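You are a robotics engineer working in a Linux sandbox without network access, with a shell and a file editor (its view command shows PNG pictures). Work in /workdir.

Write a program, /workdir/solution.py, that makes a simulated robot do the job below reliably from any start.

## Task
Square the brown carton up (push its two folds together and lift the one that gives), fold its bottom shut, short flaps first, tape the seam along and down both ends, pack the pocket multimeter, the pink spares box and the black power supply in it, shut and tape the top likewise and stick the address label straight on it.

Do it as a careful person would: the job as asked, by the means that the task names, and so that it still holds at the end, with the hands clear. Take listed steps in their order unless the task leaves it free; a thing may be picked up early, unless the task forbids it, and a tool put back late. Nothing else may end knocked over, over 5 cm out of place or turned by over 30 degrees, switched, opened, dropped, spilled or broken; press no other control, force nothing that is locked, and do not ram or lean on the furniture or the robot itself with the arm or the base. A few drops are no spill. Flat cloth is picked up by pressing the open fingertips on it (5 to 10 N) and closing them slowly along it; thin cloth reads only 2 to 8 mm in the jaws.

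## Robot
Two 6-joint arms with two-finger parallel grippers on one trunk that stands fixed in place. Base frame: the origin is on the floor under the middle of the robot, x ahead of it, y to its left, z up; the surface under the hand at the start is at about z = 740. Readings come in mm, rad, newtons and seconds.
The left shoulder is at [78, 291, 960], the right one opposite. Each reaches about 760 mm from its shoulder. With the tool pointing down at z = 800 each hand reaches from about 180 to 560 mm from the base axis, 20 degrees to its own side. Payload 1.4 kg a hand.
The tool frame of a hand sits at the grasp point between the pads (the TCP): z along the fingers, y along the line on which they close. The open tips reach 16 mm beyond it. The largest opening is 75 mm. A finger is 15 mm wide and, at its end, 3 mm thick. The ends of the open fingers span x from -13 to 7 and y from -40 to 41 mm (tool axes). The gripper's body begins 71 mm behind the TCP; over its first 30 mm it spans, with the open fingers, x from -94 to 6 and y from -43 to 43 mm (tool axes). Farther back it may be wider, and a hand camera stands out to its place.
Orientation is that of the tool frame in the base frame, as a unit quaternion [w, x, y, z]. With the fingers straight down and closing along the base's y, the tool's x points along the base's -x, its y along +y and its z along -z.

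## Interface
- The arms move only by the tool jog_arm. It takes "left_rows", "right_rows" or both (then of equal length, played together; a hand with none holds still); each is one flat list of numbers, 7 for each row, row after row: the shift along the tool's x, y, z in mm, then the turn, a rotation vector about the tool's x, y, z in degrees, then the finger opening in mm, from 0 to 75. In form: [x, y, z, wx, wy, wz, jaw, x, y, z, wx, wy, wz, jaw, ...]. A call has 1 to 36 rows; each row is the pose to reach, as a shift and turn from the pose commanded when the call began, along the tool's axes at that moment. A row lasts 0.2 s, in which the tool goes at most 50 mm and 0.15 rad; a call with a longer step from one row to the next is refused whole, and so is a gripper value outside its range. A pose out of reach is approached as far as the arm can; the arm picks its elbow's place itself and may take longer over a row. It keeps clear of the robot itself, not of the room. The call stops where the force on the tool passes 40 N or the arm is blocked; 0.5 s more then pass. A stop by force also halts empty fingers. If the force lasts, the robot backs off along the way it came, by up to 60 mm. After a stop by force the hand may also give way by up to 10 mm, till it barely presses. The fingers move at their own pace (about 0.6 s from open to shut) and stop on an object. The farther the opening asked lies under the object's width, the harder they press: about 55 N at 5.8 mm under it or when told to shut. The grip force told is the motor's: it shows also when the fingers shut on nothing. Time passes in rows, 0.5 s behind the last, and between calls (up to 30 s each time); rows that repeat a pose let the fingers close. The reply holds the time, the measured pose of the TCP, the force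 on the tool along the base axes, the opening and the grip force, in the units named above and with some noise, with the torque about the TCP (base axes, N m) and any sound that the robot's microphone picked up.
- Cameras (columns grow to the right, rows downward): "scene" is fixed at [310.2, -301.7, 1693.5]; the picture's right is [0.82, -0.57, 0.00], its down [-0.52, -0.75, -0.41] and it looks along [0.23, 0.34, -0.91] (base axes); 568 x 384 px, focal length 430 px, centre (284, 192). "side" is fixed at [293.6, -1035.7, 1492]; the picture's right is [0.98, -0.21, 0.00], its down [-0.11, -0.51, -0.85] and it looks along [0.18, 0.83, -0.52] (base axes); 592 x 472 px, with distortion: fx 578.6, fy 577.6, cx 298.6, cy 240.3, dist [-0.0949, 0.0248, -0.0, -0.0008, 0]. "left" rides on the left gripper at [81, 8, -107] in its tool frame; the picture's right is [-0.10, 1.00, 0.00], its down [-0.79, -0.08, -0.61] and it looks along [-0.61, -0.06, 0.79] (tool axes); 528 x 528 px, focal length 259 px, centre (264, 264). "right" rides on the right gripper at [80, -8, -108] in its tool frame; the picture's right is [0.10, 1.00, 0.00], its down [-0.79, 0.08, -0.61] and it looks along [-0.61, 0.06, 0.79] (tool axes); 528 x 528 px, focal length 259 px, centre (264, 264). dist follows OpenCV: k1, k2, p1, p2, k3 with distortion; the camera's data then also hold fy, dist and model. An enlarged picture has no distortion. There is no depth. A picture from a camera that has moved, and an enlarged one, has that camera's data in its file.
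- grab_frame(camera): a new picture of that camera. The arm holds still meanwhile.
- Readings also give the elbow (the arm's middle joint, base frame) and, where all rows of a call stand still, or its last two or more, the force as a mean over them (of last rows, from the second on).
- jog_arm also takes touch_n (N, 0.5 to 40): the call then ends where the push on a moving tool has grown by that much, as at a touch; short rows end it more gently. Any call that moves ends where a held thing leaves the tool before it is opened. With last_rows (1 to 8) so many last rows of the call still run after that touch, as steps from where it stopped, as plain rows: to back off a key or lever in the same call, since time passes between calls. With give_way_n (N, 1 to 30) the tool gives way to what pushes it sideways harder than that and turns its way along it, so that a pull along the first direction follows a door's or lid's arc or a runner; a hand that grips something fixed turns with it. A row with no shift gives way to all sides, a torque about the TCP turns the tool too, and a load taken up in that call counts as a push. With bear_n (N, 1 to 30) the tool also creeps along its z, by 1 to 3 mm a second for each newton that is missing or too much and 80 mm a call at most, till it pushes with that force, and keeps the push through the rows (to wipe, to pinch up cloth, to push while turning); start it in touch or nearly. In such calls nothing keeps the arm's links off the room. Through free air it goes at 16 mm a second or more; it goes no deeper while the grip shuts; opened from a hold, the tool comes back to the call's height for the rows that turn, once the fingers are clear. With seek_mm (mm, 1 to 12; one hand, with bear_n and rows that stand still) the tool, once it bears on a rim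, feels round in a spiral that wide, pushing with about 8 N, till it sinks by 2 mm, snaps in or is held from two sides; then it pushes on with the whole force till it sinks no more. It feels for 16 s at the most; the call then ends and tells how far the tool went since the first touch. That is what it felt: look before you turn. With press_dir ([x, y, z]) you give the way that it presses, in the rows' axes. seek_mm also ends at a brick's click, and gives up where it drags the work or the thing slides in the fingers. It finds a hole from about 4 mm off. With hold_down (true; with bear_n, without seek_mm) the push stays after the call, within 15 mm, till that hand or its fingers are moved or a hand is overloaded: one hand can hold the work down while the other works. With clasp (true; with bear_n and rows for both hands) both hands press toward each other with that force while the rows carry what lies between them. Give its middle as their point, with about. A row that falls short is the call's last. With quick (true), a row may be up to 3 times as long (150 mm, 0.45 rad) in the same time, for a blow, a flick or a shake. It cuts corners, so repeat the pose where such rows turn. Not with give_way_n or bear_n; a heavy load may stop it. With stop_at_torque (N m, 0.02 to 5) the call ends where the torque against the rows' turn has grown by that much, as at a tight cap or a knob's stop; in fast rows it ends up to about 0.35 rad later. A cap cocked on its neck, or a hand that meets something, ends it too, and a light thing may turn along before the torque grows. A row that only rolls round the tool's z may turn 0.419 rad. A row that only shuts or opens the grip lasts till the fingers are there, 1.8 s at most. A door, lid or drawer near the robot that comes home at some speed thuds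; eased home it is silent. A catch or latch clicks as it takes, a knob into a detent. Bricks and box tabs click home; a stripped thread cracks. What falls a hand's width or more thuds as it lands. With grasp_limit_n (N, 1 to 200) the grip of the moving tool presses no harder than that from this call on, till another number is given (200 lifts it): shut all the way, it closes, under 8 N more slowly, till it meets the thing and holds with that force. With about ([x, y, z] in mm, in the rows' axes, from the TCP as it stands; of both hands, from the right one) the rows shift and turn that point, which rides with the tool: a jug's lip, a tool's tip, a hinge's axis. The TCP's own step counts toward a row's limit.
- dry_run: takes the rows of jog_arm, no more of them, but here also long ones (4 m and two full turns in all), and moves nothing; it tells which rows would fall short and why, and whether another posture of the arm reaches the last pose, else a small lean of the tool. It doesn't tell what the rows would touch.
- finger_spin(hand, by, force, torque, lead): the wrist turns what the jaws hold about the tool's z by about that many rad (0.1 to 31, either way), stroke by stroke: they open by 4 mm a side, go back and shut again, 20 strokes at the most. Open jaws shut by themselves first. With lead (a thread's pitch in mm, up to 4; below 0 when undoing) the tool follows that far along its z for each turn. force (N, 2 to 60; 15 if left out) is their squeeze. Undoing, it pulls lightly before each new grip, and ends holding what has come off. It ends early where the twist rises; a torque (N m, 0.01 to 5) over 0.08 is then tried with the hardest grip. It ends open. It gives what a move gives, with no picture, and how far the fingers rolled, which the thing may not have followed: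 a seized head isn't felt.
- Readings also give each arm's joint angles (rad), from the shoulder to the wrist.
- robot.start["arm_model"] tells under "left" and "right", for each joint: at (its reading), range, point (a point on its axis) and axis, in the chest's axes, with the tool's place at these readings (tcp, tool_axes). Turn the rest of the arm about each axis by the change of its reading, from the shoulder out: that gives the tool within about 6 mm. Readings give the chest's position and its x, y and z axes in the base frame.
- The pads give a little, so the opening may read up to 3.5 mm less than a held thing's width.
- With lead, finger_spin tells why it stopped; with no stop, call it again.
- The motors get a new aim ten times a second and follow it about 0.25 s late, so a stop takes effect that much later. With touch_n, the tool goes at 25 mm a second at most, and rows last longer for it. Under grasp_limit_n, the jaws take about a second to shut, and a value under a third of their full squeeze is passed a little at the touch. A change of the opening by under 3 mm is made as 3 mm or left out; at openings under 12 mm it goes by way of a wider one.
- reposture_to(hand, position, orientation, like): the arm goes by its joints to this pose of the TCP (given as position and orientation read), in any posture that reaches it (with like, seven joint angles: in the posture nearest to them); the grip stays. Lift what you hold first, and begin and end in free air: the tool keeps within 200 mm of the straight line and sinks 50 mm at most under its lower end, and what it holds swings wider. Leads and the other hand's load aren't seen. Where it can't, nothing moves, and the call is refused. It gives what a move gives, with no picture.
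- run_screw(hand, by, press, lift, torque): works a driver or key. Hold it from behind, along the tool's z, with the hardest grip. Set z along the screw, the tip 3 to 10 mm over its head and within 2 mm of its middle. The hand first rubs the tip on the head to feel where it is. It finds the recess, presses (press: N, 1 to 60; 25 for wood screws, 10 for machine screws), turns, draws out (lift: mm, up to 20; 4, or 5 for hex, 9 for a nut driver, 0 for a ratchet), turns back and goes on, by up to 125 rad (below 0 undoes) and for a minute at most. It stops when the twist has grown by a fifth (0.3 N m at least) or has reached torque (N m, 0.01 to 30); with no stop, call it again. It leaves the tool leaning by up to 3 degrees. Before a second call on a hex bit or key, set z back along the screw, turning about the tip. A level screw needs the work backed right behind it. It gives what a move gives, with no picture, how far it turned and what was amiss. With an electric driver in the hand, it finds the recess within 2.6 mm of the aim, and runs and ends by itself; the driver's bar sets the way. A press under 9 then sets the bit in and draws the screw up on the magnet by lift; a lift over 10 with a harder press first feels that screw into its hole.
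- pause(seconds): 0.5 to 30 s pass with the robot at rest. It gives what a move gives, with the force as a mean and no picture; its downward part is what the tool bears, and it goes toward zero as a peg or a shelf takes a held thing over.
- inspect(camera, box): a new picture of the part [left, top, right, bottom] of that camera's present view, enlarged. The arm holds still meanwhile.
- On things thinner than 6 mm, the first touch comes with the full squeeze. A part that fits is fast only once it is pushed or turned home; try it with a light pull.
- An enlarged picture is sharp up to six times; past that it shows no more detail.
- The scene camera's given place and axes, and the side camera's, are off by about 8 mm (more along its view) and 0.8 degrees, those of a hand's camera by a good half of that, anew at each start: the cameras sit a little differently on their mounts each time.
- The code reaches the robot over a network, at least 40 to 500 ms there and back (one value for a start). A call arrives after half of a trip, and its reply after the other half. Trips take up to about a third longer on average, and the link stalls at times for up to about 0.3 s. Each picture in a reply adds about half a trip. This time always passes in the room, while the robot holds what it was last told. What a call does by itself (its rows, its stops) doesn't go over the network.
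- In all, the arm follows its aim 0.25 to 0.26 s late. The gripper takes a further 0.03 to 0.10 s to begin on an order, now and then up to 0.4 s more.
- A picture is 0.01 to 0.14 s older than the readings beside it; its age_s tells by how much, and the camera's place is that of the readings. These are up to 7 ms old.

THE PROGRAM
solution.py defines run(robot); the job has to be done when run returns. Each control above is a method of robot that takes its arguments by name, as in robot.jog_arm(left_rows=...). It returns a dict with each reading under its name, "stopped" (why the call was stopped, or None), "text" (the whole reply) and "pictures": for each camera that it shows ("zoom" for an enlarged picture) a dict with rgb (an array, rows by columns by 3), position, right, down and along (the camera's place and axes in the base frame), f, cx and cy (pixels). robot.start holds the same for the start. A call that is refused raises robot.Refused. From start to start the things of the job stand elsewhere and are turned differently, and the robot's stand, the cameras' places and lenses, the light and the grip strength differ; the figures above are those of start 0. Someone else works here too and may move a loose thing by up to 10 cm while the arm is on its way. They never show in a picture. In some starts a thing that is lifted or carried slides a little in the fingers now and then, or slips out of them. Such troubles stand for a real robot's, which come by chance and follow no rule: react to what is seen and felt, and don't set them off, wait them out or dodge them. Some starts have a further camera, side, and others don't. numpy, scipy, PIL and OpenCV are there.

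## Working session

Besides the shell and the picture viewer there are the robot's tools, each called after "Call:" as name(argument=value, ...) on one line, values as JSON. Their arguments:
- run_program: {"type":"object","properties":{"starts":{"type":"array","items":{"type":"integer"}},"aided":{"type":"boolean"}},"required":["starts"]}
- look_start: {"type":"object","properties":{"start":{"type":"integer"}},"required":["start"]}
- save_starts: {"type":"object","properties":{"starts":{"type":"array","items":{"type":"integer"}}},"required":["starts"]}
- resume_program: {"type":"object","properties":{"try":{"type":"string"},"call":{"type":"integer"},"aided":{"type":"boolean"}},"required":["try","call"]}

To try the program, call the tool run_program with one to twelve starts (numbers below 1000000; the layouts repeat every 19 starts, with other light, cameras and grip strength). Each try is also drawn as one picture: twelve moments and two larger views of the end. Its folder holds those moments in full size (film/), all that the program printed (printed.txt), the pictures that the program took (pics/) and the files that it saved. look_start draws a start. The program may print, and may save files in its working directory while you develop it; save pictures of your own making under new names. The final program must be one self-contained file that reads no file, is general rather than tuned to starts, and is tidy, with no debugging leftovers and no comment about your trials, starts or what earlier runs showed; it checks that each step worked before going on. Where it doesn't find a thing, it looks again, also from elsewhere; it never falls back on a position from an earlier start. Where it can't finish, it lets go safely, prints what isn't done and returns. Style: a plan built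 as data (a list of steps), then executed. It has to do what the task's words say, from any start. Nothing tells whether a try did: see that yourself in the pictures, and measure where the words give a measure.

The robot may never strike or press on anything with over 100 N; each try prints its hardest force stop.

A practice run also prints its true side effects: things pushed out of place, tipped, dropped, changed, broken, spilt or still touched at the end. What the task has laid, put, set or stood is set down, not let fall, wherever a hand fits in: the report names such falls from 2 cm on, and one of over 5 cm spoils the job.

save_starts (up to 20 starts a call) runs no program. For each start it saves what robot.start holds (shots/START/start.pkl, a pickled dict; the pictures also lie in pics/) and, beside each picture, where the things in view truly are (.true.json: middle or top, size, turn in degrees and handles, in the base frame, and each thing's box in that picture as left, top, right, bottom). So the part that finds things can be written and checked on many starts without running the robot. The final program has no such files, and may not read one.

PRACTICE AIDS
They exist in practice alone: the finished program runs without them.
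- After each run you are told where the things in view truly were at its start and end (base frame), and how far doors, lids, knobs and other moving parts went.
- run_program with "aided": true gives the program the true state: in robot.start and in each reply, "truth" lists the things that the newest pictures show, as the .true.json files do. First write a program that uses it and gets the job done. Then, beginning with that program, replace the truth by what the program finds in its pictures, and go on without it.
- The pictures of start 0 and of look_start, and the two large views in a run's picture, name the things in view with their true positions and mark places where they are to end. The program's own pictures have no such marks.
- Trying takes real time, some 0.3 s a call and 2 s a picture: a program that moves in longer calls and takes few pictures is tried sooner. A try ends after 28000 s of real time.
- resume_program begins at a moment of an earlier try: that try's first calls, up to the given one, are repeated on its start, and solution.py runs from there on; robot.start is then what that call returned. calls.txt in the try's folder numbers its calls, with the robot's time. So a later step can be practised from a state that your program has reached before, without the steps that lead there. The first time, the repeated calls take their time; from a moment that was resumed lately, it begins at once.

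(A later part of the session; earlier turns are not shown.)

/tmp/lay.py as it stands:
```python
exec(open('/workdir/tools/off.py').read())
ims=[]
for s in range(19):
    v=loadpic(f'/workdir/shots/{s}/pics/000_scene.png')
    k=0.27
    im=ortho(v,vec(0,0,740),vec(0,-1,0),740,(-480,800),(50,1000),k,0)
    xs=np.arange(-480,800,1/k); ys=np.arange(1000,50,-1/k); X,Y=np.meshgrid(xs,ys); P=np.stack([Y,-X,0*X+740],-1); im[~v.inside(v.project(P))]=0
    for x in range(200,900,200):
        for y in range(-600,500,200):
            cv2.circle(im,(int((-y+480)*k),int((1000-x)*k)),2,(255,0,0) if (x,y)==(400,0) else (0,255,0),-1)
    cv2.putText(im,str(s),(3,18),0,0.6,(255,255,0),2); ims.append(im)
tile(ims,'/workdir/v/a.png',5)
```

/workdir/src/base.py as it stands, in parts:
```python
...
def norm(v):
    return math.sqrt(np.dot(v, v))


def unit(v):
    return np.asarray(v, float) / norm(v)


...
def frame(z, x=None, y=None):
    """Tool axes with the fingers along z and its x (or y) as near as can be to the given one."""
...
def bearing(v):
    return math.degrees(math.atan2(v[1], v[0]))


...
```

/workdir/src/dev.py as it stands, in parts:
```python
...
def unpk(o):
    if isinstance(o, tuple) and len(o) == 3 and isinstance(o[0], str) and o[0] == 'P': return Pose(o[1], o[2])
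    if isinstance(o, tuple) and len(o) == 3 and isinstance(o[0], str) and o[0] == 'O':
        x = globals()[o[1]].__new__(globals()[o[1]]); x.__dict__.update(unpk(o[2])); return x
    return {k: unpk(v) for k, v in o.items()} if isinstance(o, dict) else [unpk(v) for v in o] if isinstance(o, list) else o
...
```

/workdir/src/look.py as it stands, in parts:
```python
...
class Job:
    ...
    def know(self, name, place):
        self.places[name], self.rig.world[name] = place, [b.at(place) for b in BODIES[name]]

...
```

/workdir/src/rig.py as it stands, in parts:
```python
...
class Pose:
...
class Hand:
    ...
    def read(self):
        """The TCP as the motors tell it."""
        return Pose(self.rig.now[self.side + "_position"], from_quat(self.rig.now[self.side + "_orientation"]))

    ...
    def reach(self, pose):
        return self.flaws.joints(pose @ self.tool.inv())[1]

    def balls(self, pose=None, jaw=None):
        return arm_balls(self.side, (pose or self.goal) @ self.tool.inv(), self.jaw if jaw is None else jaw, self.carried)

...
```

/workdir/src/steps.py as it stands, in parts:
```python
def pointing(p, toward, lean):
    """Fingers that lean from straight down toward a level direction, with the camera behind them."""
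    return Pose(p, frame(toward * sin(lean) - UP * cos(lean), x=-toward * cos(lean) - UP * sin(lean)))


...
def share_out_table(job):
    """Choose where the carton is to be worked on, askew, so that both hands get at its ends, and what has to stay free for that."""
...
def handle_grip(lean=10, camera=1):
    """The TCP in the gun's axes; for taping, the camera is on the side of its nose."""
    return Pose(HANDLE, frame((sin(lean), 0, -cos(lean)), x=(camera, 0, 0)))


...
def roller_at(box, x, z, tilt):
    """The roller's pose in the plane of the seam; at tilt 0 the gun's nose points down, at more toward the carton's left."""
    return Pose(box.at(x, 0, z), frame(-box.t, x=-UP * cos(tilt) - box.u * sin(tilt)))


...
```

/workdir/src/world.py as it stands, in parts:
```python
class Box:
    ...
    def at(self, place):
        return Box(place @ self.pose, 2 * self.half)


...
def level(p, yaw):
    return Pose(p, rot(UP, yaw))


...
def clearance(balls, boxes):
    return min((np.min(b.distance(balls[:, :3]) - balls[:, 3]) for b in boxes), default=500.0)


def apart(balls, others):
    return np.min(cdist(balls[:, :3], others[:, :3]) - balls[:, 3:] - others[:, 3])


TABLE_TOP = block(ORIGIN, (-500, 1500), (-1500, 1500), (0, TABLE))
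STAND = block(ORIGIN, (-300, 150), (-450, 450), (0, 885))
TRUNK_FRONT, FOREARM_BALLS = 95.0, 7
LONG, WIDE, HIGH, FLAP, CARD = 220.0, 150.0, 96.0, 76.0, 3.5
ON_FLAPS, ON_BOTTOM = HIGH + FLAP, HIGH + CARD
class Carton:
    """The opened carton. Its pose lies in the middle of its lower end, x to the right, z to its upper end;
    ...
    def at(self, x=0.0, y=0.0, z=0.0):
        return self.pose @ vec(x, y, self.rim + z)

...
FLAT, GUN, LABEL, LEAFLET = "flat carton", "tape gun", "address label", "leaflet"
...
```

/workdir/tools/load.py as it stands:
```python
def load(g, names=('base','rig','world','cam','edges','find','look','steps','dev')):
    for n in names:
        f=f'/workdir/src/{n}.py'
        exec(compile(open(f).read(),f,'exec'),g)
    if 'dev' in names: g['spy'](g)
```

```bash
cd /workdir; cat src/dev.py; cat tools/load.py tools/logs.sh tools/show.sh tools/mont.py; cat /tmp/w/lay.py
```

```text
# development helpers (never part of the final program)
import json, pickle, os, time, sys
from PIL import Image
np.set_printoptions(precision=1, suppress=True, linewidth=200)
_log = open('log.txt', 'a')
def L(*a):
    print(*a, file=_log); _log.flush()
_n = [0]
def savepic(pic, name, rig=None, truth=None):
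    Image.fromarray(pic['rgb']).save(name + '.png')
    d = {k: v for k, v in pic.items() if k != 'rgb'}
    if rig is not None:
        d['now'] = {k: v for k, v in rig.now.items() if k not in ('pictures', 'truth', 'text')}
    d['truth'] = truth
    pickle.dump(d, open(name + '.pkl', 'wb'))
def proj(pic, P):
    d = np.asarray(P, float) - pic['position']
    z = d @ np.asarray(pic['along'])
    return np.stack([pic['cx'] + pic['f'] * (d @ np.asarray(pic['right'])) / z, pic['cy'] + pic['f'] * (d @ np.asarray(pic['down'])) / z], -1)
FIX = {}; TR = {}
def fixed_cam(rig, cam):
    if cam not in FIX:
        FIX[cam] = rig.robot.start.get('pictures', {}).get(cam) or rig.robot.grab_frame(camera=cam)['pictures'][cam]
    return FIX[cam]
def snap(rig, name, cam='side', at=None, size=250):
    if at is None:
        r = rig.robot.grab_frame(camera=cam); pic = r['pictures'][cam]
    else:
        base = fixed_cam(rig, cam) if cam in ('side', 'scene') else rig.robot.grab_frame(camera=cam)['pictures'][cam]
        u = proj(base, at); H, W = base['rgb'].shape[:2]
        s = base['f'] * size / np.linalg.norm(np.asarray(at) - base['position'])
        sy = s * H / W
        u = [min(max(u[0], s), W - s), min(max(u[1], sy), H - sy)]
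        box = [max(0, u[0] - s), max(0, u[1] - sy), min(W, u[0] + s), min(H, u[1] + sy)]
        r = rig.robot.inspect(camera=cam, box=[int(round(b)) for b in box]); pic = r['pictures']['zoom']
    _n[0] += 1
    savepic(pic, f's{_n[0]:03d}_{name}_{cam}', rig, list(TR.values()))
    return pic
CALLS = []
class Counted:
    def __init__(self, robot, n=0):
        self._r, self.n = robot, n
        self.start, self.Refused = robot.start, robot.Refused
    def __getattr__(self, name):
        f = getattr(self._r, name)
        def call(**k):
            self.n += 1
            r = f(**k)
            for x in (r.get('truth') or []): TR[x['name']] = x
            if r.get('stopped') or 'out of reach' in r.get('text', ''): L('   !! call', self.n, r.get('stopped'), [l for l in r['text'].splitlines() if 'reach' in l][:1])
            if r.get('sound'): L('   sound', self.n, r['sound'])
            return r
        return call
def pk(o):
    return ('P', o.p, o.R) if isinstance(o, Pose) else {k: pk(v) for k, v in o.items()} if isinstance(o, dict) else [pk(v) for v in o] if isinstance(o, list) else ('O', type(o).__name__, pk({k: v for k, v in o.__dict__.items() if k not in ('rig', 'robot')})) if type(o).__name__ in globals() and hasattr(o, '__dict__') and not isinstance(o, np.ndarray) else o
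def unpk(o):
    if isinstance(o, tuple) and len(o) == 3 and isinstance(o[0], str) and o[0] == 'P': return Pose(o[1], o[2])
    if isinstance(o, tuple) and len(o) == 3 and isinstance(o[0], str) and o[0] == 'O':
        x = globals()[o[1]].__new__(globals()[o[1]]); x.__dict__.update(unpk(o[2])); return x
    return {k: unpk(v) for k, v in o.items()} if isinstance(o, dict) else [unpk(v) for v in o] if isinstance(o, list) else o
JOB=[None]; FAKE=os.getcwd().startswith('/tmp/fake')
def mark(job, name):
    rig=job.rig; state={k:v for k,v in job.__dict__.items() if k not in('rig','left','right')}
    pickle.dump(dict(n=rig.robot.n, hands=pk(rig.hands), world=pk(rig.world), now={k: v for k, v in rig.now.items() if k != 'pictures'}, tr=TR, fix=FIX, frame=pk(FRAME), state=pk(state)), open(f'mark_{name}.pkl', 'wb'))
    L(f'MARK {name} call {rig.robot.n} t={rig.now["clock"]:.0f}')
def begin(robot, run=None, name=None):
    if run is None:
        rig = Rig(Counted(robot)); TR.update({x['name']: x for x in robot.start.get('truth') or []})
        for c in ('side', 'scene'):
            if c in robot.start['pictures']: FIX[c] = robot.start['pictures'][c]
        JOB[0]=Job(rig); return JOB[0]
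    import glob
    m = pickle.load(open(glob.glob(f'/workdir/runs/{run}*/mark_{name}.pkl')[0], 'rb'))
    rig = Rig.__new__(Rig); rig.robot = Counted(robot, m['n']); rig.now = m['now']
    rig.hands = unpk(m['hands']); rig.left, rig.right = rig.hands['left'], rig.hands['right']
    for h in rig.hands.values(): h.rig = rig
    rig.world = unpk(m['world']); TR.update(m['tr']); FIX.update(m['fix']); FRAME[:]=unpk(m['frame'])
    JOB[0]=job=Job(rig); job.__dict__.update(unpk(m['state'])); return job
FRAME=[]
def note(*a):
    rig=JOB[0].rig
    if not FAKE: line(rig,' '.join(str(np.round(x,1)) if not isinstance(x,str) else x for x in a)+' '+' '.join(x[7:] for x in rig.now['text'].splitlines() if x.startswith('heard')))
def true_place(name):
    key,off,k={FLAT:('brown carton',(0,0,0),0),GUN:('blue tape gun',(35,11,0),0),LEAFLET:('carton leaflet',(0,-93,0),0),LABEL:(LABEL,(0,0,0),0)}.get(name,(name,(0,0,0),90))
    if key in TR: return level((*TR[key]['centre'][:2],TABLE),TR[key]['yaw']+k)@Pose(off)
def off(p,t,period=360):
    if t is None or not FRAME: return ''
    t=FRAME[0]@t; return f'err {(t.inv()@p.p)[:2]} {wrap(bearing(p.R[:,0])-bearing(t.R[:,0]),period):.1f}'
def spy(g):
    snap0,loc0,lc0,survey0=Job.snapshot,locate,locate_carton,survey
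    def snapshot(self,side,bare=False):
        v=snap0(self,side,bare); _n[0]+=1; v.n=_n[0]; f=f'p{_n[0]:03d}_{"held_" if bare else ""}{side}'; Image.fromarray(v.rgb).save(f+'.png')
        pickle.dump(dict(view=pk({k:x for k,x in v.__dict__.items() if k not in('rgb','shade','edges','free')}),free=np.packbits(v.free),truth=dict(TR),box=pk(self.box),world=pk(self.rig.world),frame=pk(FRAME),hands=pk(self.rig.hands),now={k:x for k,x in self.rig.now.items() if k!='pictures'},places=pk(self.places)),open(f+'.pkl','wb')); return v
    def loc(views,outline,*a):
        t=time.time(); s=loc0(views,outline,*a); n=next(k for k,o in LOOKS.items() if o is outline)
        if len(views)<5 or not s.sure: L(f'   see {n.split()[-1]} p{views[0].n} e{s.edges:.2f} c{s.colours:.2f} d{s.doubt:.1f} {"" if s.sure else "UNSURE"} moved',vec(*a[0].gap(s.found)),off(s.found,true_place(n),180 if n in ITEMS else 360))
        return s
    def lc(views,box,*a):
        t=time.time(); s=lc0(views,box,*a); b=s.found; w=[TR.get(f'brown carton {k} wall') for k in SIDES]
        tp=level((*(np.add(w[0]['centre'],w[1]['centre'])/2)[:2],TABLE),TR['brown carton']['yaw']) if all(w) else None
        L(f'   see box p{views[0].n} e{s.edges:.2f} d{s.doubt:.1f} {"" if s.sure else "UNSURE"} moved',vec(*box.pose.gap(b.pose)),off(b.place,tp,180),f'skew {b.skew:.0f}/{90-w[0]["now"] if w[0] else 0:.0f}',np.round(list(b.folded.values())).astype(int),flaps(),f'{time.time()-t:.0f}s')
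        return s
    def sv(job):
        survey0(job); N=[n for n in job.places if true_place(n)]
        if N:
            A,B=(np.array([f(n).p[:2] for n in N]) for f in(true_place,job.places.get)); a,b=A-A.mean(0),B-B.mean(0); R=rot(UP,math.degrees(math.atan2(np.sum(a[:,0]*b[:,1]-a[:,1]*b[:,0]),np.sum(a*b))))
            FRAME[:]=[Pose(vec(*B.mean(0),0)-R@vec(*A.mean(0),0),R)]; L('survey edge',job.edge,'worst',round(max(norm((FRAME[0]@true_place(n)).p-job.places[n].p) for n in N),1))
    if not FAKE: Job.snapshot=snapshot; g['locate']=loc; g['locate_carton']=lc; g['survey']=sv
def play(job,steps):
    for name,f,*a in steps:
        try: globals()[f](job,*a)
        except Trouble as e:
            L('TROUBLE',name,e)
            if not FAKE: snap(job.rig,'trouble','scene'); mark(job,'trouble')
            return
        except Exception:
            import traceback
            if FAKE: raise
            L(traceback.format_exc(limit=-3)); return
        if not FAKE: mark(job,name)
        else: L(name)
def flaps():
    return ' '.join(f"{''.join(w[0] if w not in ('bottom','back') else ('B' if w=='bottom' else 'k') for w in n.split()[2:4])}={x['now']:.0f}" for n,x in sorted(TR.items()) if 'now' in x and abs(x['now'])>0.6 and 'back wall' not in n and 'right wall' not in n)
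def line(rig, tag, sides=SIDES):
    c = TR.get('brown carton', {})
    L(tag, *(s[0]+'m%d,%d,%d F%d,%d,%d'%(*np.round(rig.hands[s].miss),*np.round(rig.now.get(s+"_mean force",rig.now[s+"_force"]))) for s in sides), flaps(), 'C', *(int(v) for v in [*c.get('centre',()),c.get('yaw',0),c.get('tilt',0)]))
def load(g, names=('base','rig','world','cam','edges','find','look','steps','dev')):
    for n in names:
        f=f'/workdir/src/{n}.py'
        exec(compile(open(f).read(),f,'exec'),g)
    if 'dev' in names: g['spy'](g)
#!/bin/bash
# logs.sh RUN [grep pattern]: the logs of a run
for d in /workdir/runs/$1*; do echo "== ${d##*/}"; grep -E "${2:-.}" $d/log.txt | cut -c1-${W:-170} | tail -${N:-200}; grep -A14 Traceback $d/printed.txt | tail -5; done
#!/bin/bash
# show.sh [cols] [scale] [glob]: print the last run's log and tile its pictures
cd /workdir; d=$(ls -d runs/* | tail -1); echo $d; cut -c1-${W:-230} $d/log.txt; grep -A12 Traceback $d/printed.txt | tail -8
ls $d/${3:-p[0-9]*}.png >/dev/null 2>&1 && python3 tools/mont.py v/a.png ${1:-4} ${2:-0.7} $d/${3:-p[0-9]*}.png
import sys
from PIL import Image
def mont(files,out,cols=2,scale=1.0):
    ims=[Image.open(f).convert('RGB') for f in files]
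    w=int(max(i.width for i in ims)*scale);h=int(max(i.height for i in ims)*scale)
    rows=(len(ims)+cols-1)//cols
    W=Image.new('RGB',(w*cols,h*rows))
    for j,i in enumerate(ims):
        W.paste(i.resize((int(i.width*scale),int(i.height*scale)),Image.LANCZOS),((j%cols)*w,(j//cols)*h))
    W.save(out)
if __name__=='__main__':
    mont(sys.argv[4:],sys.argv[1],int(sys.argv[2]),float(sys.argv[3]))
import sys; sys.path.insert(0,'/workdir/tools')
from load import load; import os; os.chdir('/tmp/w'); load(globals())
A=pickle.load(open('/workdir/tools/layouts.pkl','rb'))
EDGES=[300,154,310,180,150,194,150,300,290,150,230,156,335,320,296,345,220,290,196]
W=np.full((4*330,5*330,3),255,np.uint8)
for n in range(19):
    P=unpk(A[n]); ox,oy=(n%5)*330,(n//5)*330
    px=lambda p:(int(ox+130-p[1]*0.25),int(oy+300-p[0]*0.3*0.25/0.3*1.0))
    cv2.line(W,px((EDGES[n],480)),px((EDGES[n],-760)),(150,150,150),1)
    for s in SIDES: cv2.circle(W,px(shoulder(s)),4,(0,0,0),-1)
    for k,p in P.items():
        k=FLAT if k=='carton' else k
        col={FLAT:(160,110,50),GUN:(0,0,255),LABEL:(0,160,0),LEAFLET:(120,120,120),'pocket multimeter':(220,200,0),'pink spares box':(255,100,180),'black power supply':(0,0,0)}[k]
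        for b in BODIES[k]:
            b=b.at(p); c=[b.pose@(b.half*vec(x,y,-1)) for x,y in((1,1),(1,-1),(-1,-1),(-1,1))]
            cv2.polylines(W,[np.array([px(q) for q in c])],True,col,1,cv2.LINE_AA)
    cv2.putText(W,str(n),(ox+5,oy+60),0,0.7,(255,0,0),2)
Image.fromarray(W).save('/workdir/v/a.png')
```

```bash
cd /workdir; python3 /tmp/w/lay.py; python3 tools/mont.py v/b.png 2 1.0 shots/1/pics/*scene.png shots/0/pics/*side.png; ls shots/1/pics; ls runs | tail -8
```

```text
000_left.json
000_left.png
000_left.true.json
000_right.json
000_right.png
000_right.true.json
000_scene.json
000_scene.png
000_scene.true.json
000_side.json
000_side.png
000_side.true.json
047_start16
047_start7
048_start0
048_start16
048_start7
049_start0
049_start16
049_start7
```

View /workdir/v/a.png

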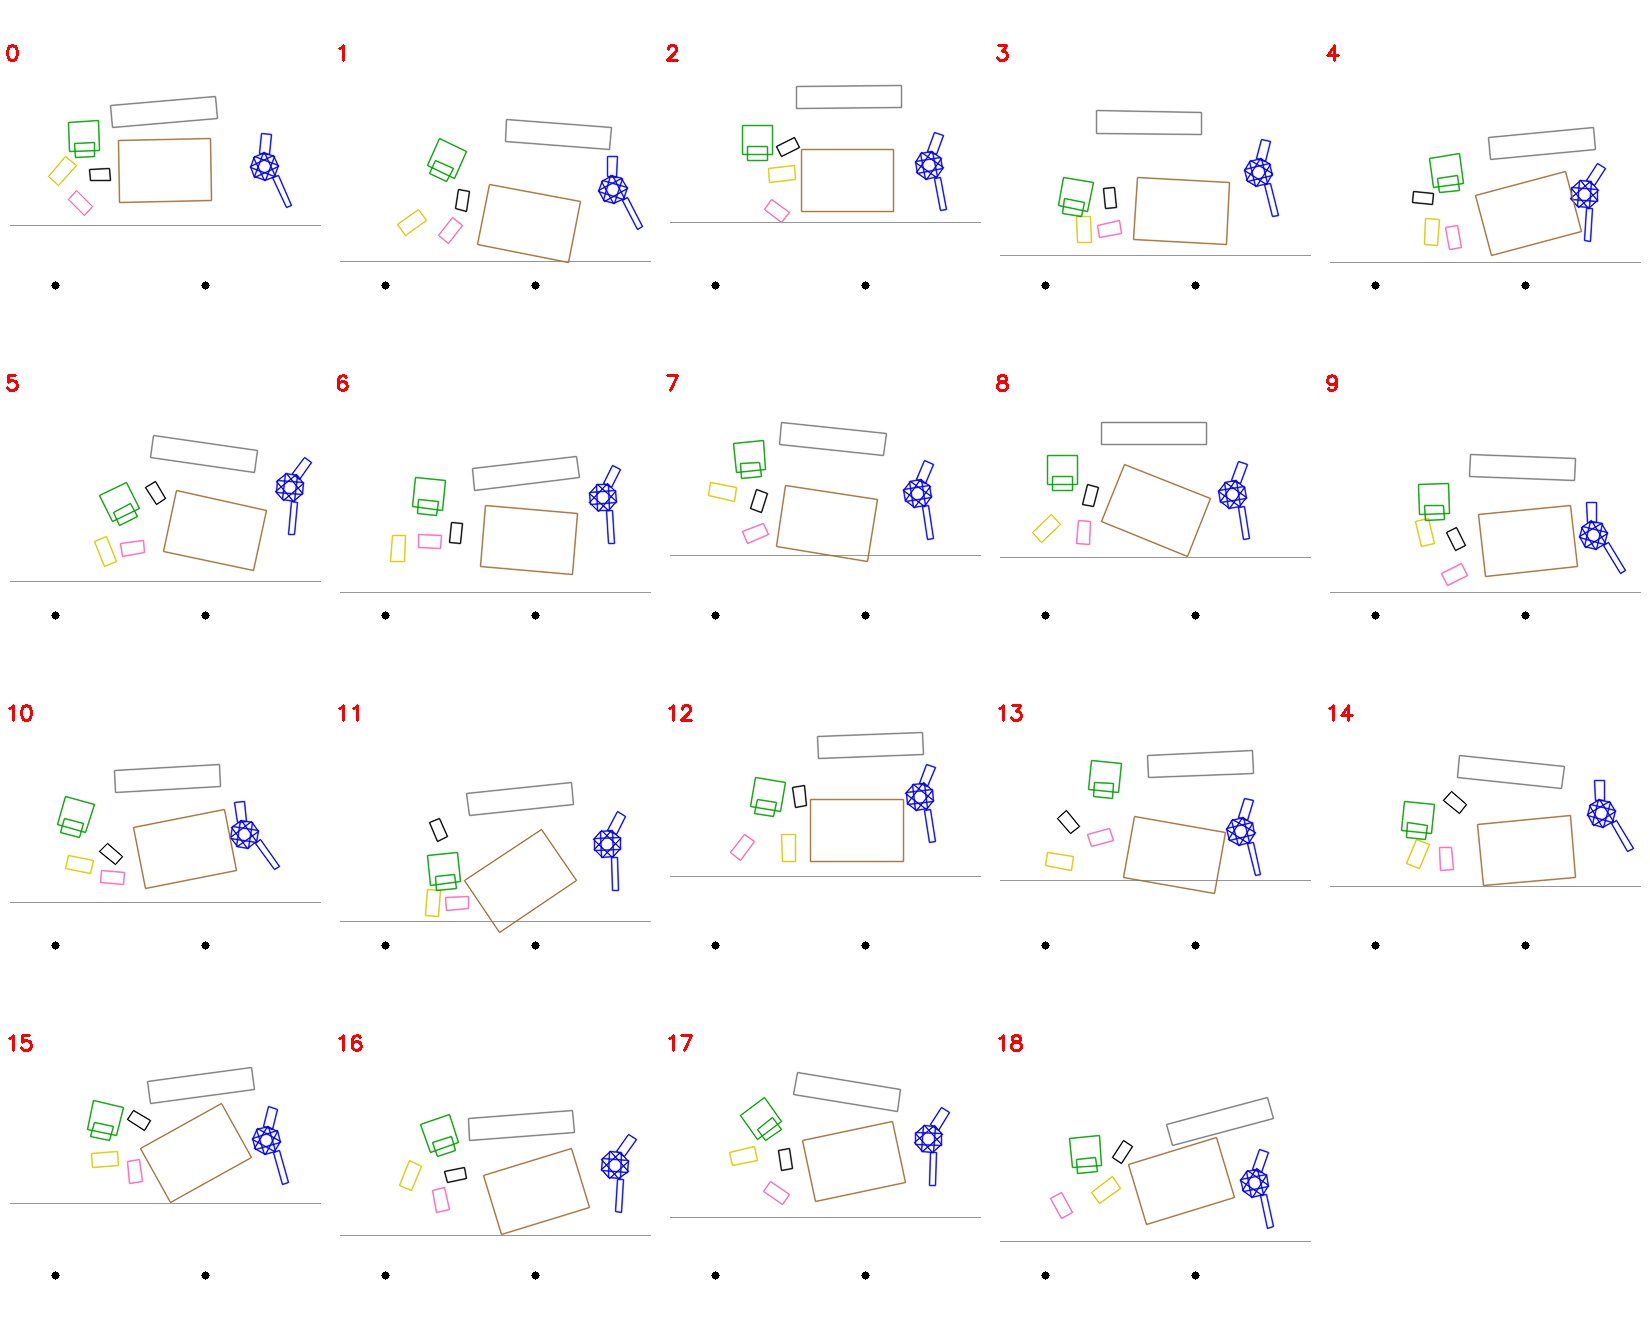

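View /workdir/v/b.png

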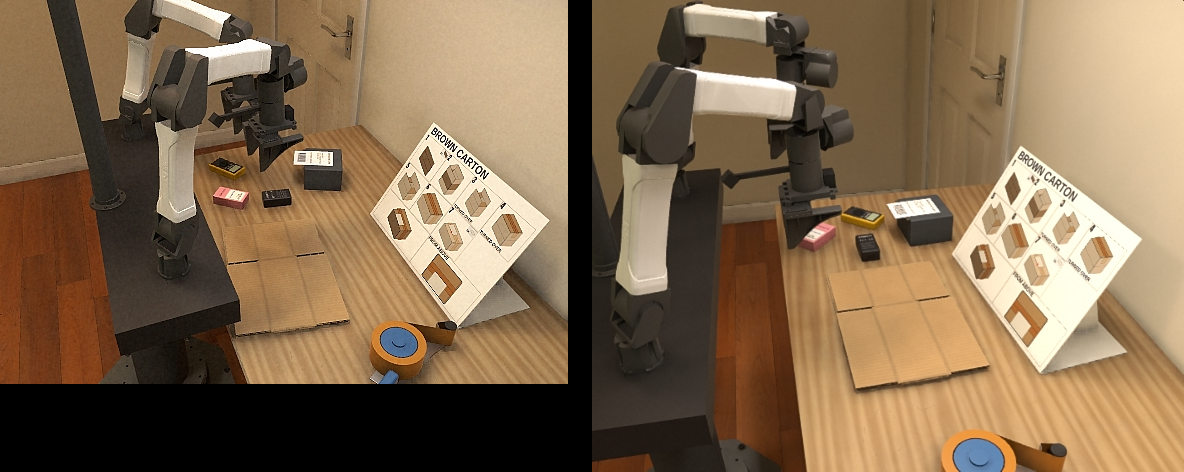

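```bash
cd /workdir; sed -i 's/STAND = block(ORIGIN, (-300, 150), (-450, 450), (0, 885))/STAND = block(ORIGIN, (-300, 156), (-450, 450), (0, 892))/' src/world.py
cat > /tmp/w/pre.py <<'E'
import sys; sys.path.insert(0,'/workdir/tools')
from load import load; import os; os.chdir('/tmp/w'); load(globals())
ALL=pickle.load(open('/workdir/tools/layouts.pkl','rb'))
EDGES=[300,154,310,180,150,194,150,300,290,150,230,156,335,320,296,345,220,290,196]
class R0:
    start=pickle.load(open('/workdir/shots/0/start.pkl','rb'))
def newjob(n=None):
    job=Job(Rig(R0)); JOB[0]=job
    if n is not None:
        for k,p in unpk(ALL[n]).items(): job.know(FLAT if k=='carton' else k,p)
        job.edge=EDGES[n]; job.gun_home=job.places[GUN]
    return job
E
cat > /tmp/w/m1.py <<'E'
exec(open('/tmp/w/pre.py').read())
job=newjob(); g=job.right; job.hold(g,GUN,handle_grip())
wall, top, leg = LONG / 2 + CARD + 12, CARD + 12, -54
K=[(wall+30,leg,12),(wall-4,0,12),(55,top,-5),(-45,top,-28),(-90,top,-50),(-125,top,-58),(-wall,leg,-58),(-wall-30,leg-4,-30),(-wall-80,leg-4,-20)]
for yaw in (-50,-60,-70):
  for x in (400,430,460):
    for y in (-150,-200,-250):
        s=f'{yaw} {x} {y}:'
        for rim in (ON_FLAPS,ON_BOTTOM):
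            box=Carton(level((x,y,TABLE),yaw),rim)
            P=[roller_at(box,*k) for k in K]
            r=[g.reach(p) for p in P]; c=[clearance(g.balls(p,22),[STAND]) for p in P]
            fingers = unit(box.u * 0.58 - box.t - UP)
            hold = Pose(box.at(-75, 55, CARD), rot(fingers, -45) @ frame(fingers, x=-box.u))
            hf=pointing(box.at(-70,0,3),box.u,45)
            s+=f' | reach {min(r):.2f}@{np.argmin(r)} stand {min(c):.0f}@{np.argmin(c)} aside {job.left.reach(hold):.2f} hf {job.left.reach(hf):.2f}'
        print(s)
E
python3 /tmp/w/m1.py
```

```text
-50 400 -150: | reach 0.49@0 stand 53@6 aside 0.52 hf 1.25 | reach 0.33@6 stand -13@6 aside 0.68 hf 1.11
-50 400 -200: | reach 0.39@0 stand 53@6 aside 0.47 hf 1.24 | reach 0.21@6 stand -13@6 aside 0.70 hf 1.33
-50 400 -250: | reach 0.21@6 stand 53@6 aside 0.10 hf 1.13 | reach 0.08@7 stand -13@6 aside 0.33 hf 1.31
-50 430 -150: | reach 0.51@0 stand 60@6 aside 0.31 hf 1.29 | reach 0.30@6 stand -3@6 aside 0.55 hf 1.20
-50 430 -200: | reach 0.40@6 stand 60@6 aside 0.03 hf 1.21 | reach 0.18@6 stand -3@6 aside 0.26 hf 1.40
-50 430 -250: | reach 0.22@6 stand 60@6 aside -0.32 hf 0.96 | reach 0.05@6 stand -3@6 aside -0.11 hf 1.25
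-50 460 -150: | reach 0.53@0 stand 71@6 aside -0.16 hf 1.25 | reach 0.29@6 stand 17@6 aside 0.07 hf 1.31
-50 460 -200: | reach 0.42@6 stand 71@6 aside -0.43 hf 1.17 | reach 0.17@6 stand 17@6 aside -0.21 hf 1.34
-50 460 -250: | reach 0.24@6 stand 71@6 aside -0.76 hf 0.71 | reach 0.04@6 stand 17@6 aside -0.55 hf 1.06
-60 400 -150: | reach 0.47@6 stand 58@6 aside -0.13 hf 1.26 | reach 0.47@6 stand 4@6 aside 0.09 hf 1.12
-60 400 -200: | reach 0.49@0 stand 58@6 aside -0.43 hf 1.25 | reach 0.38@6 stand 4@6 aside -0.21 hf 1.32
-60 400 -250: | reach 0.39@0 stand 58@6 aside -0.80 hf 1.15 | reach 0.24@7 stand 4@6 aside -0.58 hf 1.32
-60 430 -150: | reach 0.55@6 stand 74@6 aside -0.60 hf 1.27 | reach 0.47@6 stand 17@6 aside -0.38 hf 1.22
-60 430 -200: | reach 0.52@0 stand 74@6 aside -0.88 hf 1.20 | reach 0.35@6 stand 17@6 aside -0.67 hf 1.40
-60 430 -250: | reach 0.43@0 stand 74@6 aside -1.23 hf 0.98 | reach 0.22@6 stand 17@6 aside -1.03 hf 1.25
-60 460 -150: | reach 0.63@6 stand 90@6 aside -1.07 hf 1.22 | reach 0.46@6 stand 17@6 aside -0.86 hf 1.33
-60 460 -200: | reach 0.55@0 stand 90@6 aside -1.34 hf 1.15 | reach 0.34@6 stand 17@6 aside -1.14 hf 1.33
-60 460 -250: | reach 0.46@0 stand 90@6 aside -1.67 hf 0.70 | reach 0.21@6 stand 17@6 aside -1.48 hf 1.04
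-70 400 -150: | reach 0.38@6 stand 71@6 aside -1.01 hf 1.23 | reach 0.38@6 stand 17@6 aside -0.80 hf 1.17
-70 400 -200: | reach 0.41@6 stand 71@6 aside -1.33 hf 1.20 | reach 0.41@6 stand 17@6 aside -1.13 hf 1.29
-70 400 -250: | reach 0.45@6 stand 71@6 aside -1.71 hf 1.12 | reach 0.42@6 stand 17@6 aside -1.51 hf 1.30
-70 430 -150: | reach 0.45@6 stand 91@6 aside -1.47 hf 1.20 | reach 0.45@6 stand 20@6 aside -1.27 hf 1.20
-70 430 -200: | reach 0.49@6 stand 91@6 aside -1.78 hf 1.14 | reach 0.48@6 stand 20@6 aside -1.59 hf 1.26
-70 430 -250: | reach 0.53@6 stand 91@6 aside -2.14 hf 0.86 | reach 0.39@6 stand 20@6 aside -1.95 hf 1.22
-70 460 -150: | reach 0.52@6 stand 98@6 aside -1.93 hf 1.14 | reach 0.51@6 stand 32@6 aside -1.74 hf 1.17
-70 460 -200: | reach 0.56@6 stand 98@6 aside -2.23 hf 1.08 | reach 0.51@6 stand 31@6 aside -2.05 hf 1.22
-70 460 -250: | reach 0.58@0 stand 98@6 aside -2.58 hf 0.55 | reach 0.38@6 stand 30@6 aside -2.40 hf 0.90
```

```bash
cd /workdir; cat > /tmp/w/m2.py <<'E'
exec(open('/tmp/w/pre.py').read())
job=newjob(); g=job.right; job.hold(g,GUN,handle_grip()); l=job.left
wall, top, leg = LONG / 2 + CARD + 12, CARD + 12, -54
K=[(15,top,-10),(-45,top,-28),(-90,top,-50),(-125,top,-58),(-wall,leg,-58),(-wall-30,leg-4,-30),(-wall-80,leg-4,-20)]
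def best(box,others=()):
    sweep=np.vstack([g.balls(roller_at(box,*k),22) for k in K]); sweep=sweep[(sweep[:,3]>4)|(np.arange(len(sweep))%3==0)]
    out=[]
    for x in (-90,-50):
      for a in (0.3,0.6,0.9,1.2,1.6):
        for b in (0.4,0.7,1,1.3):
          for roll in (-90,-65,-45,-20,10,45,90):
            f=unit(box.u*a-box.t*b-UP); h=Pose(box.at(x,58,CARD),rot(f,roll)@frame(f,x=-box.u))
            r=l.reach(h)
            if r<0.1: continue
            B=l.balls(h,0); c=apart(B,sweep); d=clearance(B,others); e=np.min((B[:,2]-B[:,3]-box.at(0,0,CARD)[2])[np.linalg.norm(B[:,:3]-h.p,axis=1)>60])
            out.append((round(min(r/0.25,c/15,d/10,e/10),2),round(r,2),round(c),round(d),x,a,b,roll))
    return max(out,default=None)
for yaw in (-50,-55,-60,-65):
  for x,y in ((410,-120),(410,-170),(440,-120),(440,-170),(470,-120),(470,-170)):
    box=Carton(level((x,y,TABLE),yaw),ON_BOTTOM)
    print(yaw,x,y,round(clearance(g.balls(roller_at(box,*K[4]),22),[STAND])),best(box),best(Carton(box.pose,ON_FLAPS)))
E
time python3 /tmp/w/m2.py
```

```text
-50 410 -120 -13 (np.float64(1.74), np.float64(0.61), 26, 500, -50, 0.6, 1, 10) (np.float64(1.7), np.float64(0.47), 25, 500, -90, 0.6, 1, 10)
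-50 410 -170 -13 (np.float64(1.7), np.float64(0.7), 25, 500, -90, 0.6, 1, 10) (np.float64(1.7), np.float64(0.51), 25, 500, -90, 0.6, 1, 10)
-50 440 -120 5 (np.float64(1.7), np.float64(0.56), 25, 500, -90, 0.6, 1, 10) (np.float64(1.59), np.float64(0.53), 24, 500, -90, 0.6, 0.7, -20)
-50 440 -170 5 (np.float64(1.7), 0.48, 25, 500, -90, 0.6, 1, 10) (np.float64(1.69), 0.51, 25, 500, -90, 0.6, 0.7, 10)
-50 470 -120 17 (np.float64(1.69), np.float64(0.66), 25, 500, -90, 0.6, 0.7, 10) (np.float64(1.51), np.float64(0.78), 23, 500, -90, 0.9, 0.7, -20)
-50 470 -170 17 (np.float64(1.69), 0.43, 25, 500, -90, 0.6, 0.7, 10) (np.float64(1.51), np.float64(0.82), 23, 500, -90, 0.9, 0.7, -20)
-55 410 -120 -4 (np.float64(1.7), np.float64(0.5), 25, 500, -90, 0.6, 1, 10) (np.float64(1.51), np.float64(0.76), 23, 500, -90, 0.9, 0.7, -20)
-55 410 -170 -4 (np.float64(1.7), 0.51, 25, 500, -90, 0.6, 1, 10) (np.float64(1.58), np.float64(0.49), 24, 500, -90, 0.6, 0.7, -20)
-55 440 -120 17 (np.float64(1.69), np.float64(0.62), 25, 500, -90, 0.6, 0.7, 10) (np.float64(0.94), np.float64(0.77), 14, 500, -90, 0.9, 0.7, 10)
-55 440 -170 17 (np.float64(1.69), 0.51, 25, 500, -90, 0.6, 0.7, 10) (np.float64(1.51), np.float64(0.79), 23, 500, -90, 0.9, 0.7, -20)
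-55 470 -120 17 (np.float64(1.51), np.float64(0.74), 23, 500, -90, 0.9, 0.7, -20) (np.float64(0.4), np.float64(0.72), 6, 500, -90, 1.2, 0.7, -20)
-55 470 -170 17 (np.float64(1.51), 0.77, 23, 500, -90, 0.9, 0.7, -20) (np.float64(0.76), np.float64(0.62), 21, 500, -90, 1.2, 1, -20)
-60 410 -120 13 (np.float64(1.51), np.float64(0.73), 23, 500, -90, 0.9, 0.7, -20) (np.float64(0.68), np.float64(0.69), 10, 500, -90, 1.2, 0.7, -20)
-60 410 -170 13 (np.float64(1.56), 0.57, 23, 500, -90, 0.6, 0.7, 10) (np.float64(0.76), np.float64(0.6), 18, 500, -90, 1.2, 1, -20)
-60 440 -120 17 (np.float64(1.22), np.float64(0.72), 18, 500, -90, 0.9, 0.7, -20) (np.float64(0.01), np.float64(0.53), 0, 500, -90, 1.6, 1, -20)
-60 440 -170 17 (np.float64(1.51), np.float64(0.75), 23, 500, -90, 0.9, 0.7, -20) (np.float64(0.36), np.float64(0.73), 5, 500, -90, 1.2, 0.7, -20)
-60 470 -120 19 (np.float64(0.74), np.float64(0.67), 11, 500, -90, 1.2, 0.7, -20) (np.float64(-0.56), np.float64(0.33), -8, 500, -90, 1.2, 1, 90)
-60 470 -170 19 (np.float64(0.74), np.float64(0.71), 11, 500, -90, 1.2, 0.7, -20) (np.float64(0.15), 0.2, 2, 500, -90, 1.2, 1, -20)
-65 410 -120 17 (np.float64(0.76), np.float64(0.54), 17, 500, -90, 1.2, 1, -20) (np.float64(-0.27), np.float64(0.65), -4, 500, -90, 1.2, 0.7, -20)
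-65 410 -170 17 (np.float64(1.19), np.float64(0.73), 18, 500, -90, 0.9, 0.7, -20) (np.float64(-0.01), np.float64(0.55), 0, 500, -90, 1.6, 1, -20)
-65 440 -120 17 (np.float64(0.42), np.float64(0.64), 6, 500, -90, 1.2, 0.7, -20) (np.float64(-0.82), np.float64(0.79), -12, 500, -90, 1.2, 0.4, -20)
-65 440 -170 17 (np.float64(0.72), np.float64(0.68), 11, 500, -90, 1.2, 0.7, -20) (np.float64(-0.59), 0.17, -9, 500, -90, 1.2, 1, -20)
-65 470 -120 27 (np.float64(-0.06), np.float64(0.59), -1, 500, -90, 1.6, 0.7, -20) (np.float64(-1.38), np.float64(0.78), -21, 500, -90, 1.2, 0.4, -20)
-65 470 -170 27 (np.float64(-0.14), np.float64(0.83), -2, 500, -90, 1.2, 0.4, -20) (np.float64(-0.98), 0.41, -15, 500, -90, 1.6, 1, -20)
real	0m14.912s
user	0m10.547s
sys	0m4.556s
```

```bash
cd /workdir; cat > /tmp/w/m3.py <<'E'
exec(open('/tmp/w/pre.py').read())
for n in range(19):
    job=newjob(n); P=job.places; l=P[LEAFLET]; a,b=l@vec(-210,0,0),l@vec(210,0,0)
    share_out_table(job)
    print(n,'edge',job.edge,'leaflet',a[:2].round(),b[:2].round(),'label',P[LABEL].p[:2].round(),round(bearing(P[LABEL].R[:,0])),'work',job.work.p[:2])
E
python3 /tmp/w/m3.py
```

```text
0 edge 300 leaflet [690.  69.] [ 727. -349.] label [629. 182.] -87 work [ 410. -170.]
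1 edge 154 leaflet [ 635. -181.] [ 602. -600.] label [542.  63.] -115 work [ 410. -170.]
2 edge 310 leaflet [767. -26.] [ 771. -446.] label [615. 130.] -90 work [ 420. -170.]
3 edge 180 leaflet [668.  94.] [ 664. -326.] label [397. 182.] -101 work [ 410. -170.]
4 edge 150 leaflet [ 564. -162.] [ 603. -580.] label [492.  10.] -82 work [ 390. -170.]
5 edge 194 leaflet [691. -81.] [ 631. -496.] label [488.  32.] -64 work [ 410. -170.]
6 edge 150 leaflet [558. -59.] [ 608. -476.] label [519. 126.] -96 work [ 400. -170.]
7 edge 300 leaflet [743.  43.] [ 697. -375.] label [668. 159.] -85 work [ 410. -170.]
8 edge 290 leaflet [742.  73.] [ 742. -347.] label [615. 230.] -90 work [ 410. -170.]
9 edge 150 leaflet [614. -79.] [ 598. -499.] label [498.  63.] -88 work [ 410. -170.]
10 edge 230 leaflet [671.  57.] [ 693. -362.] label [557. 225.] -106 work [ 410. -170.]
11 edge 156 leaflet [578. -37.] [ 624. -454.] label [339.  60.] -84 work [ 400. -220.]
12 edge 335 leaflet [ 805. -113.] [ 823. -533.] label [637.  93.] -100 work [ 445. -170.]
13 edge 320 leaflet [ 731. -113.] [ 748. -532.] label [708.  63.] -95 work [ 430. -170.]
14 edge 296 leaflet [731. -30.] [ 685. -448.] label [544. 130.] -96 work [ 406. -170.]
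15 edge 345 leaflet [746. -80.] [ 802. -497.] label [662. 105.] -103 work [ 455. -170.]
16 edge 220 leaflet [597. -39.] [ 629. -458.] label [602.  72.] -71 work [ 410. -170.]
17 edge 290 leaflet [782. -15.] [ 714. -429.] label [666. 100.] -53 work [ 410. -170.]
18 edge 196 leaflet [ 577. -209.] [ 686. -614.] label [527. 135.] -85 work [ 400. -160.]
```

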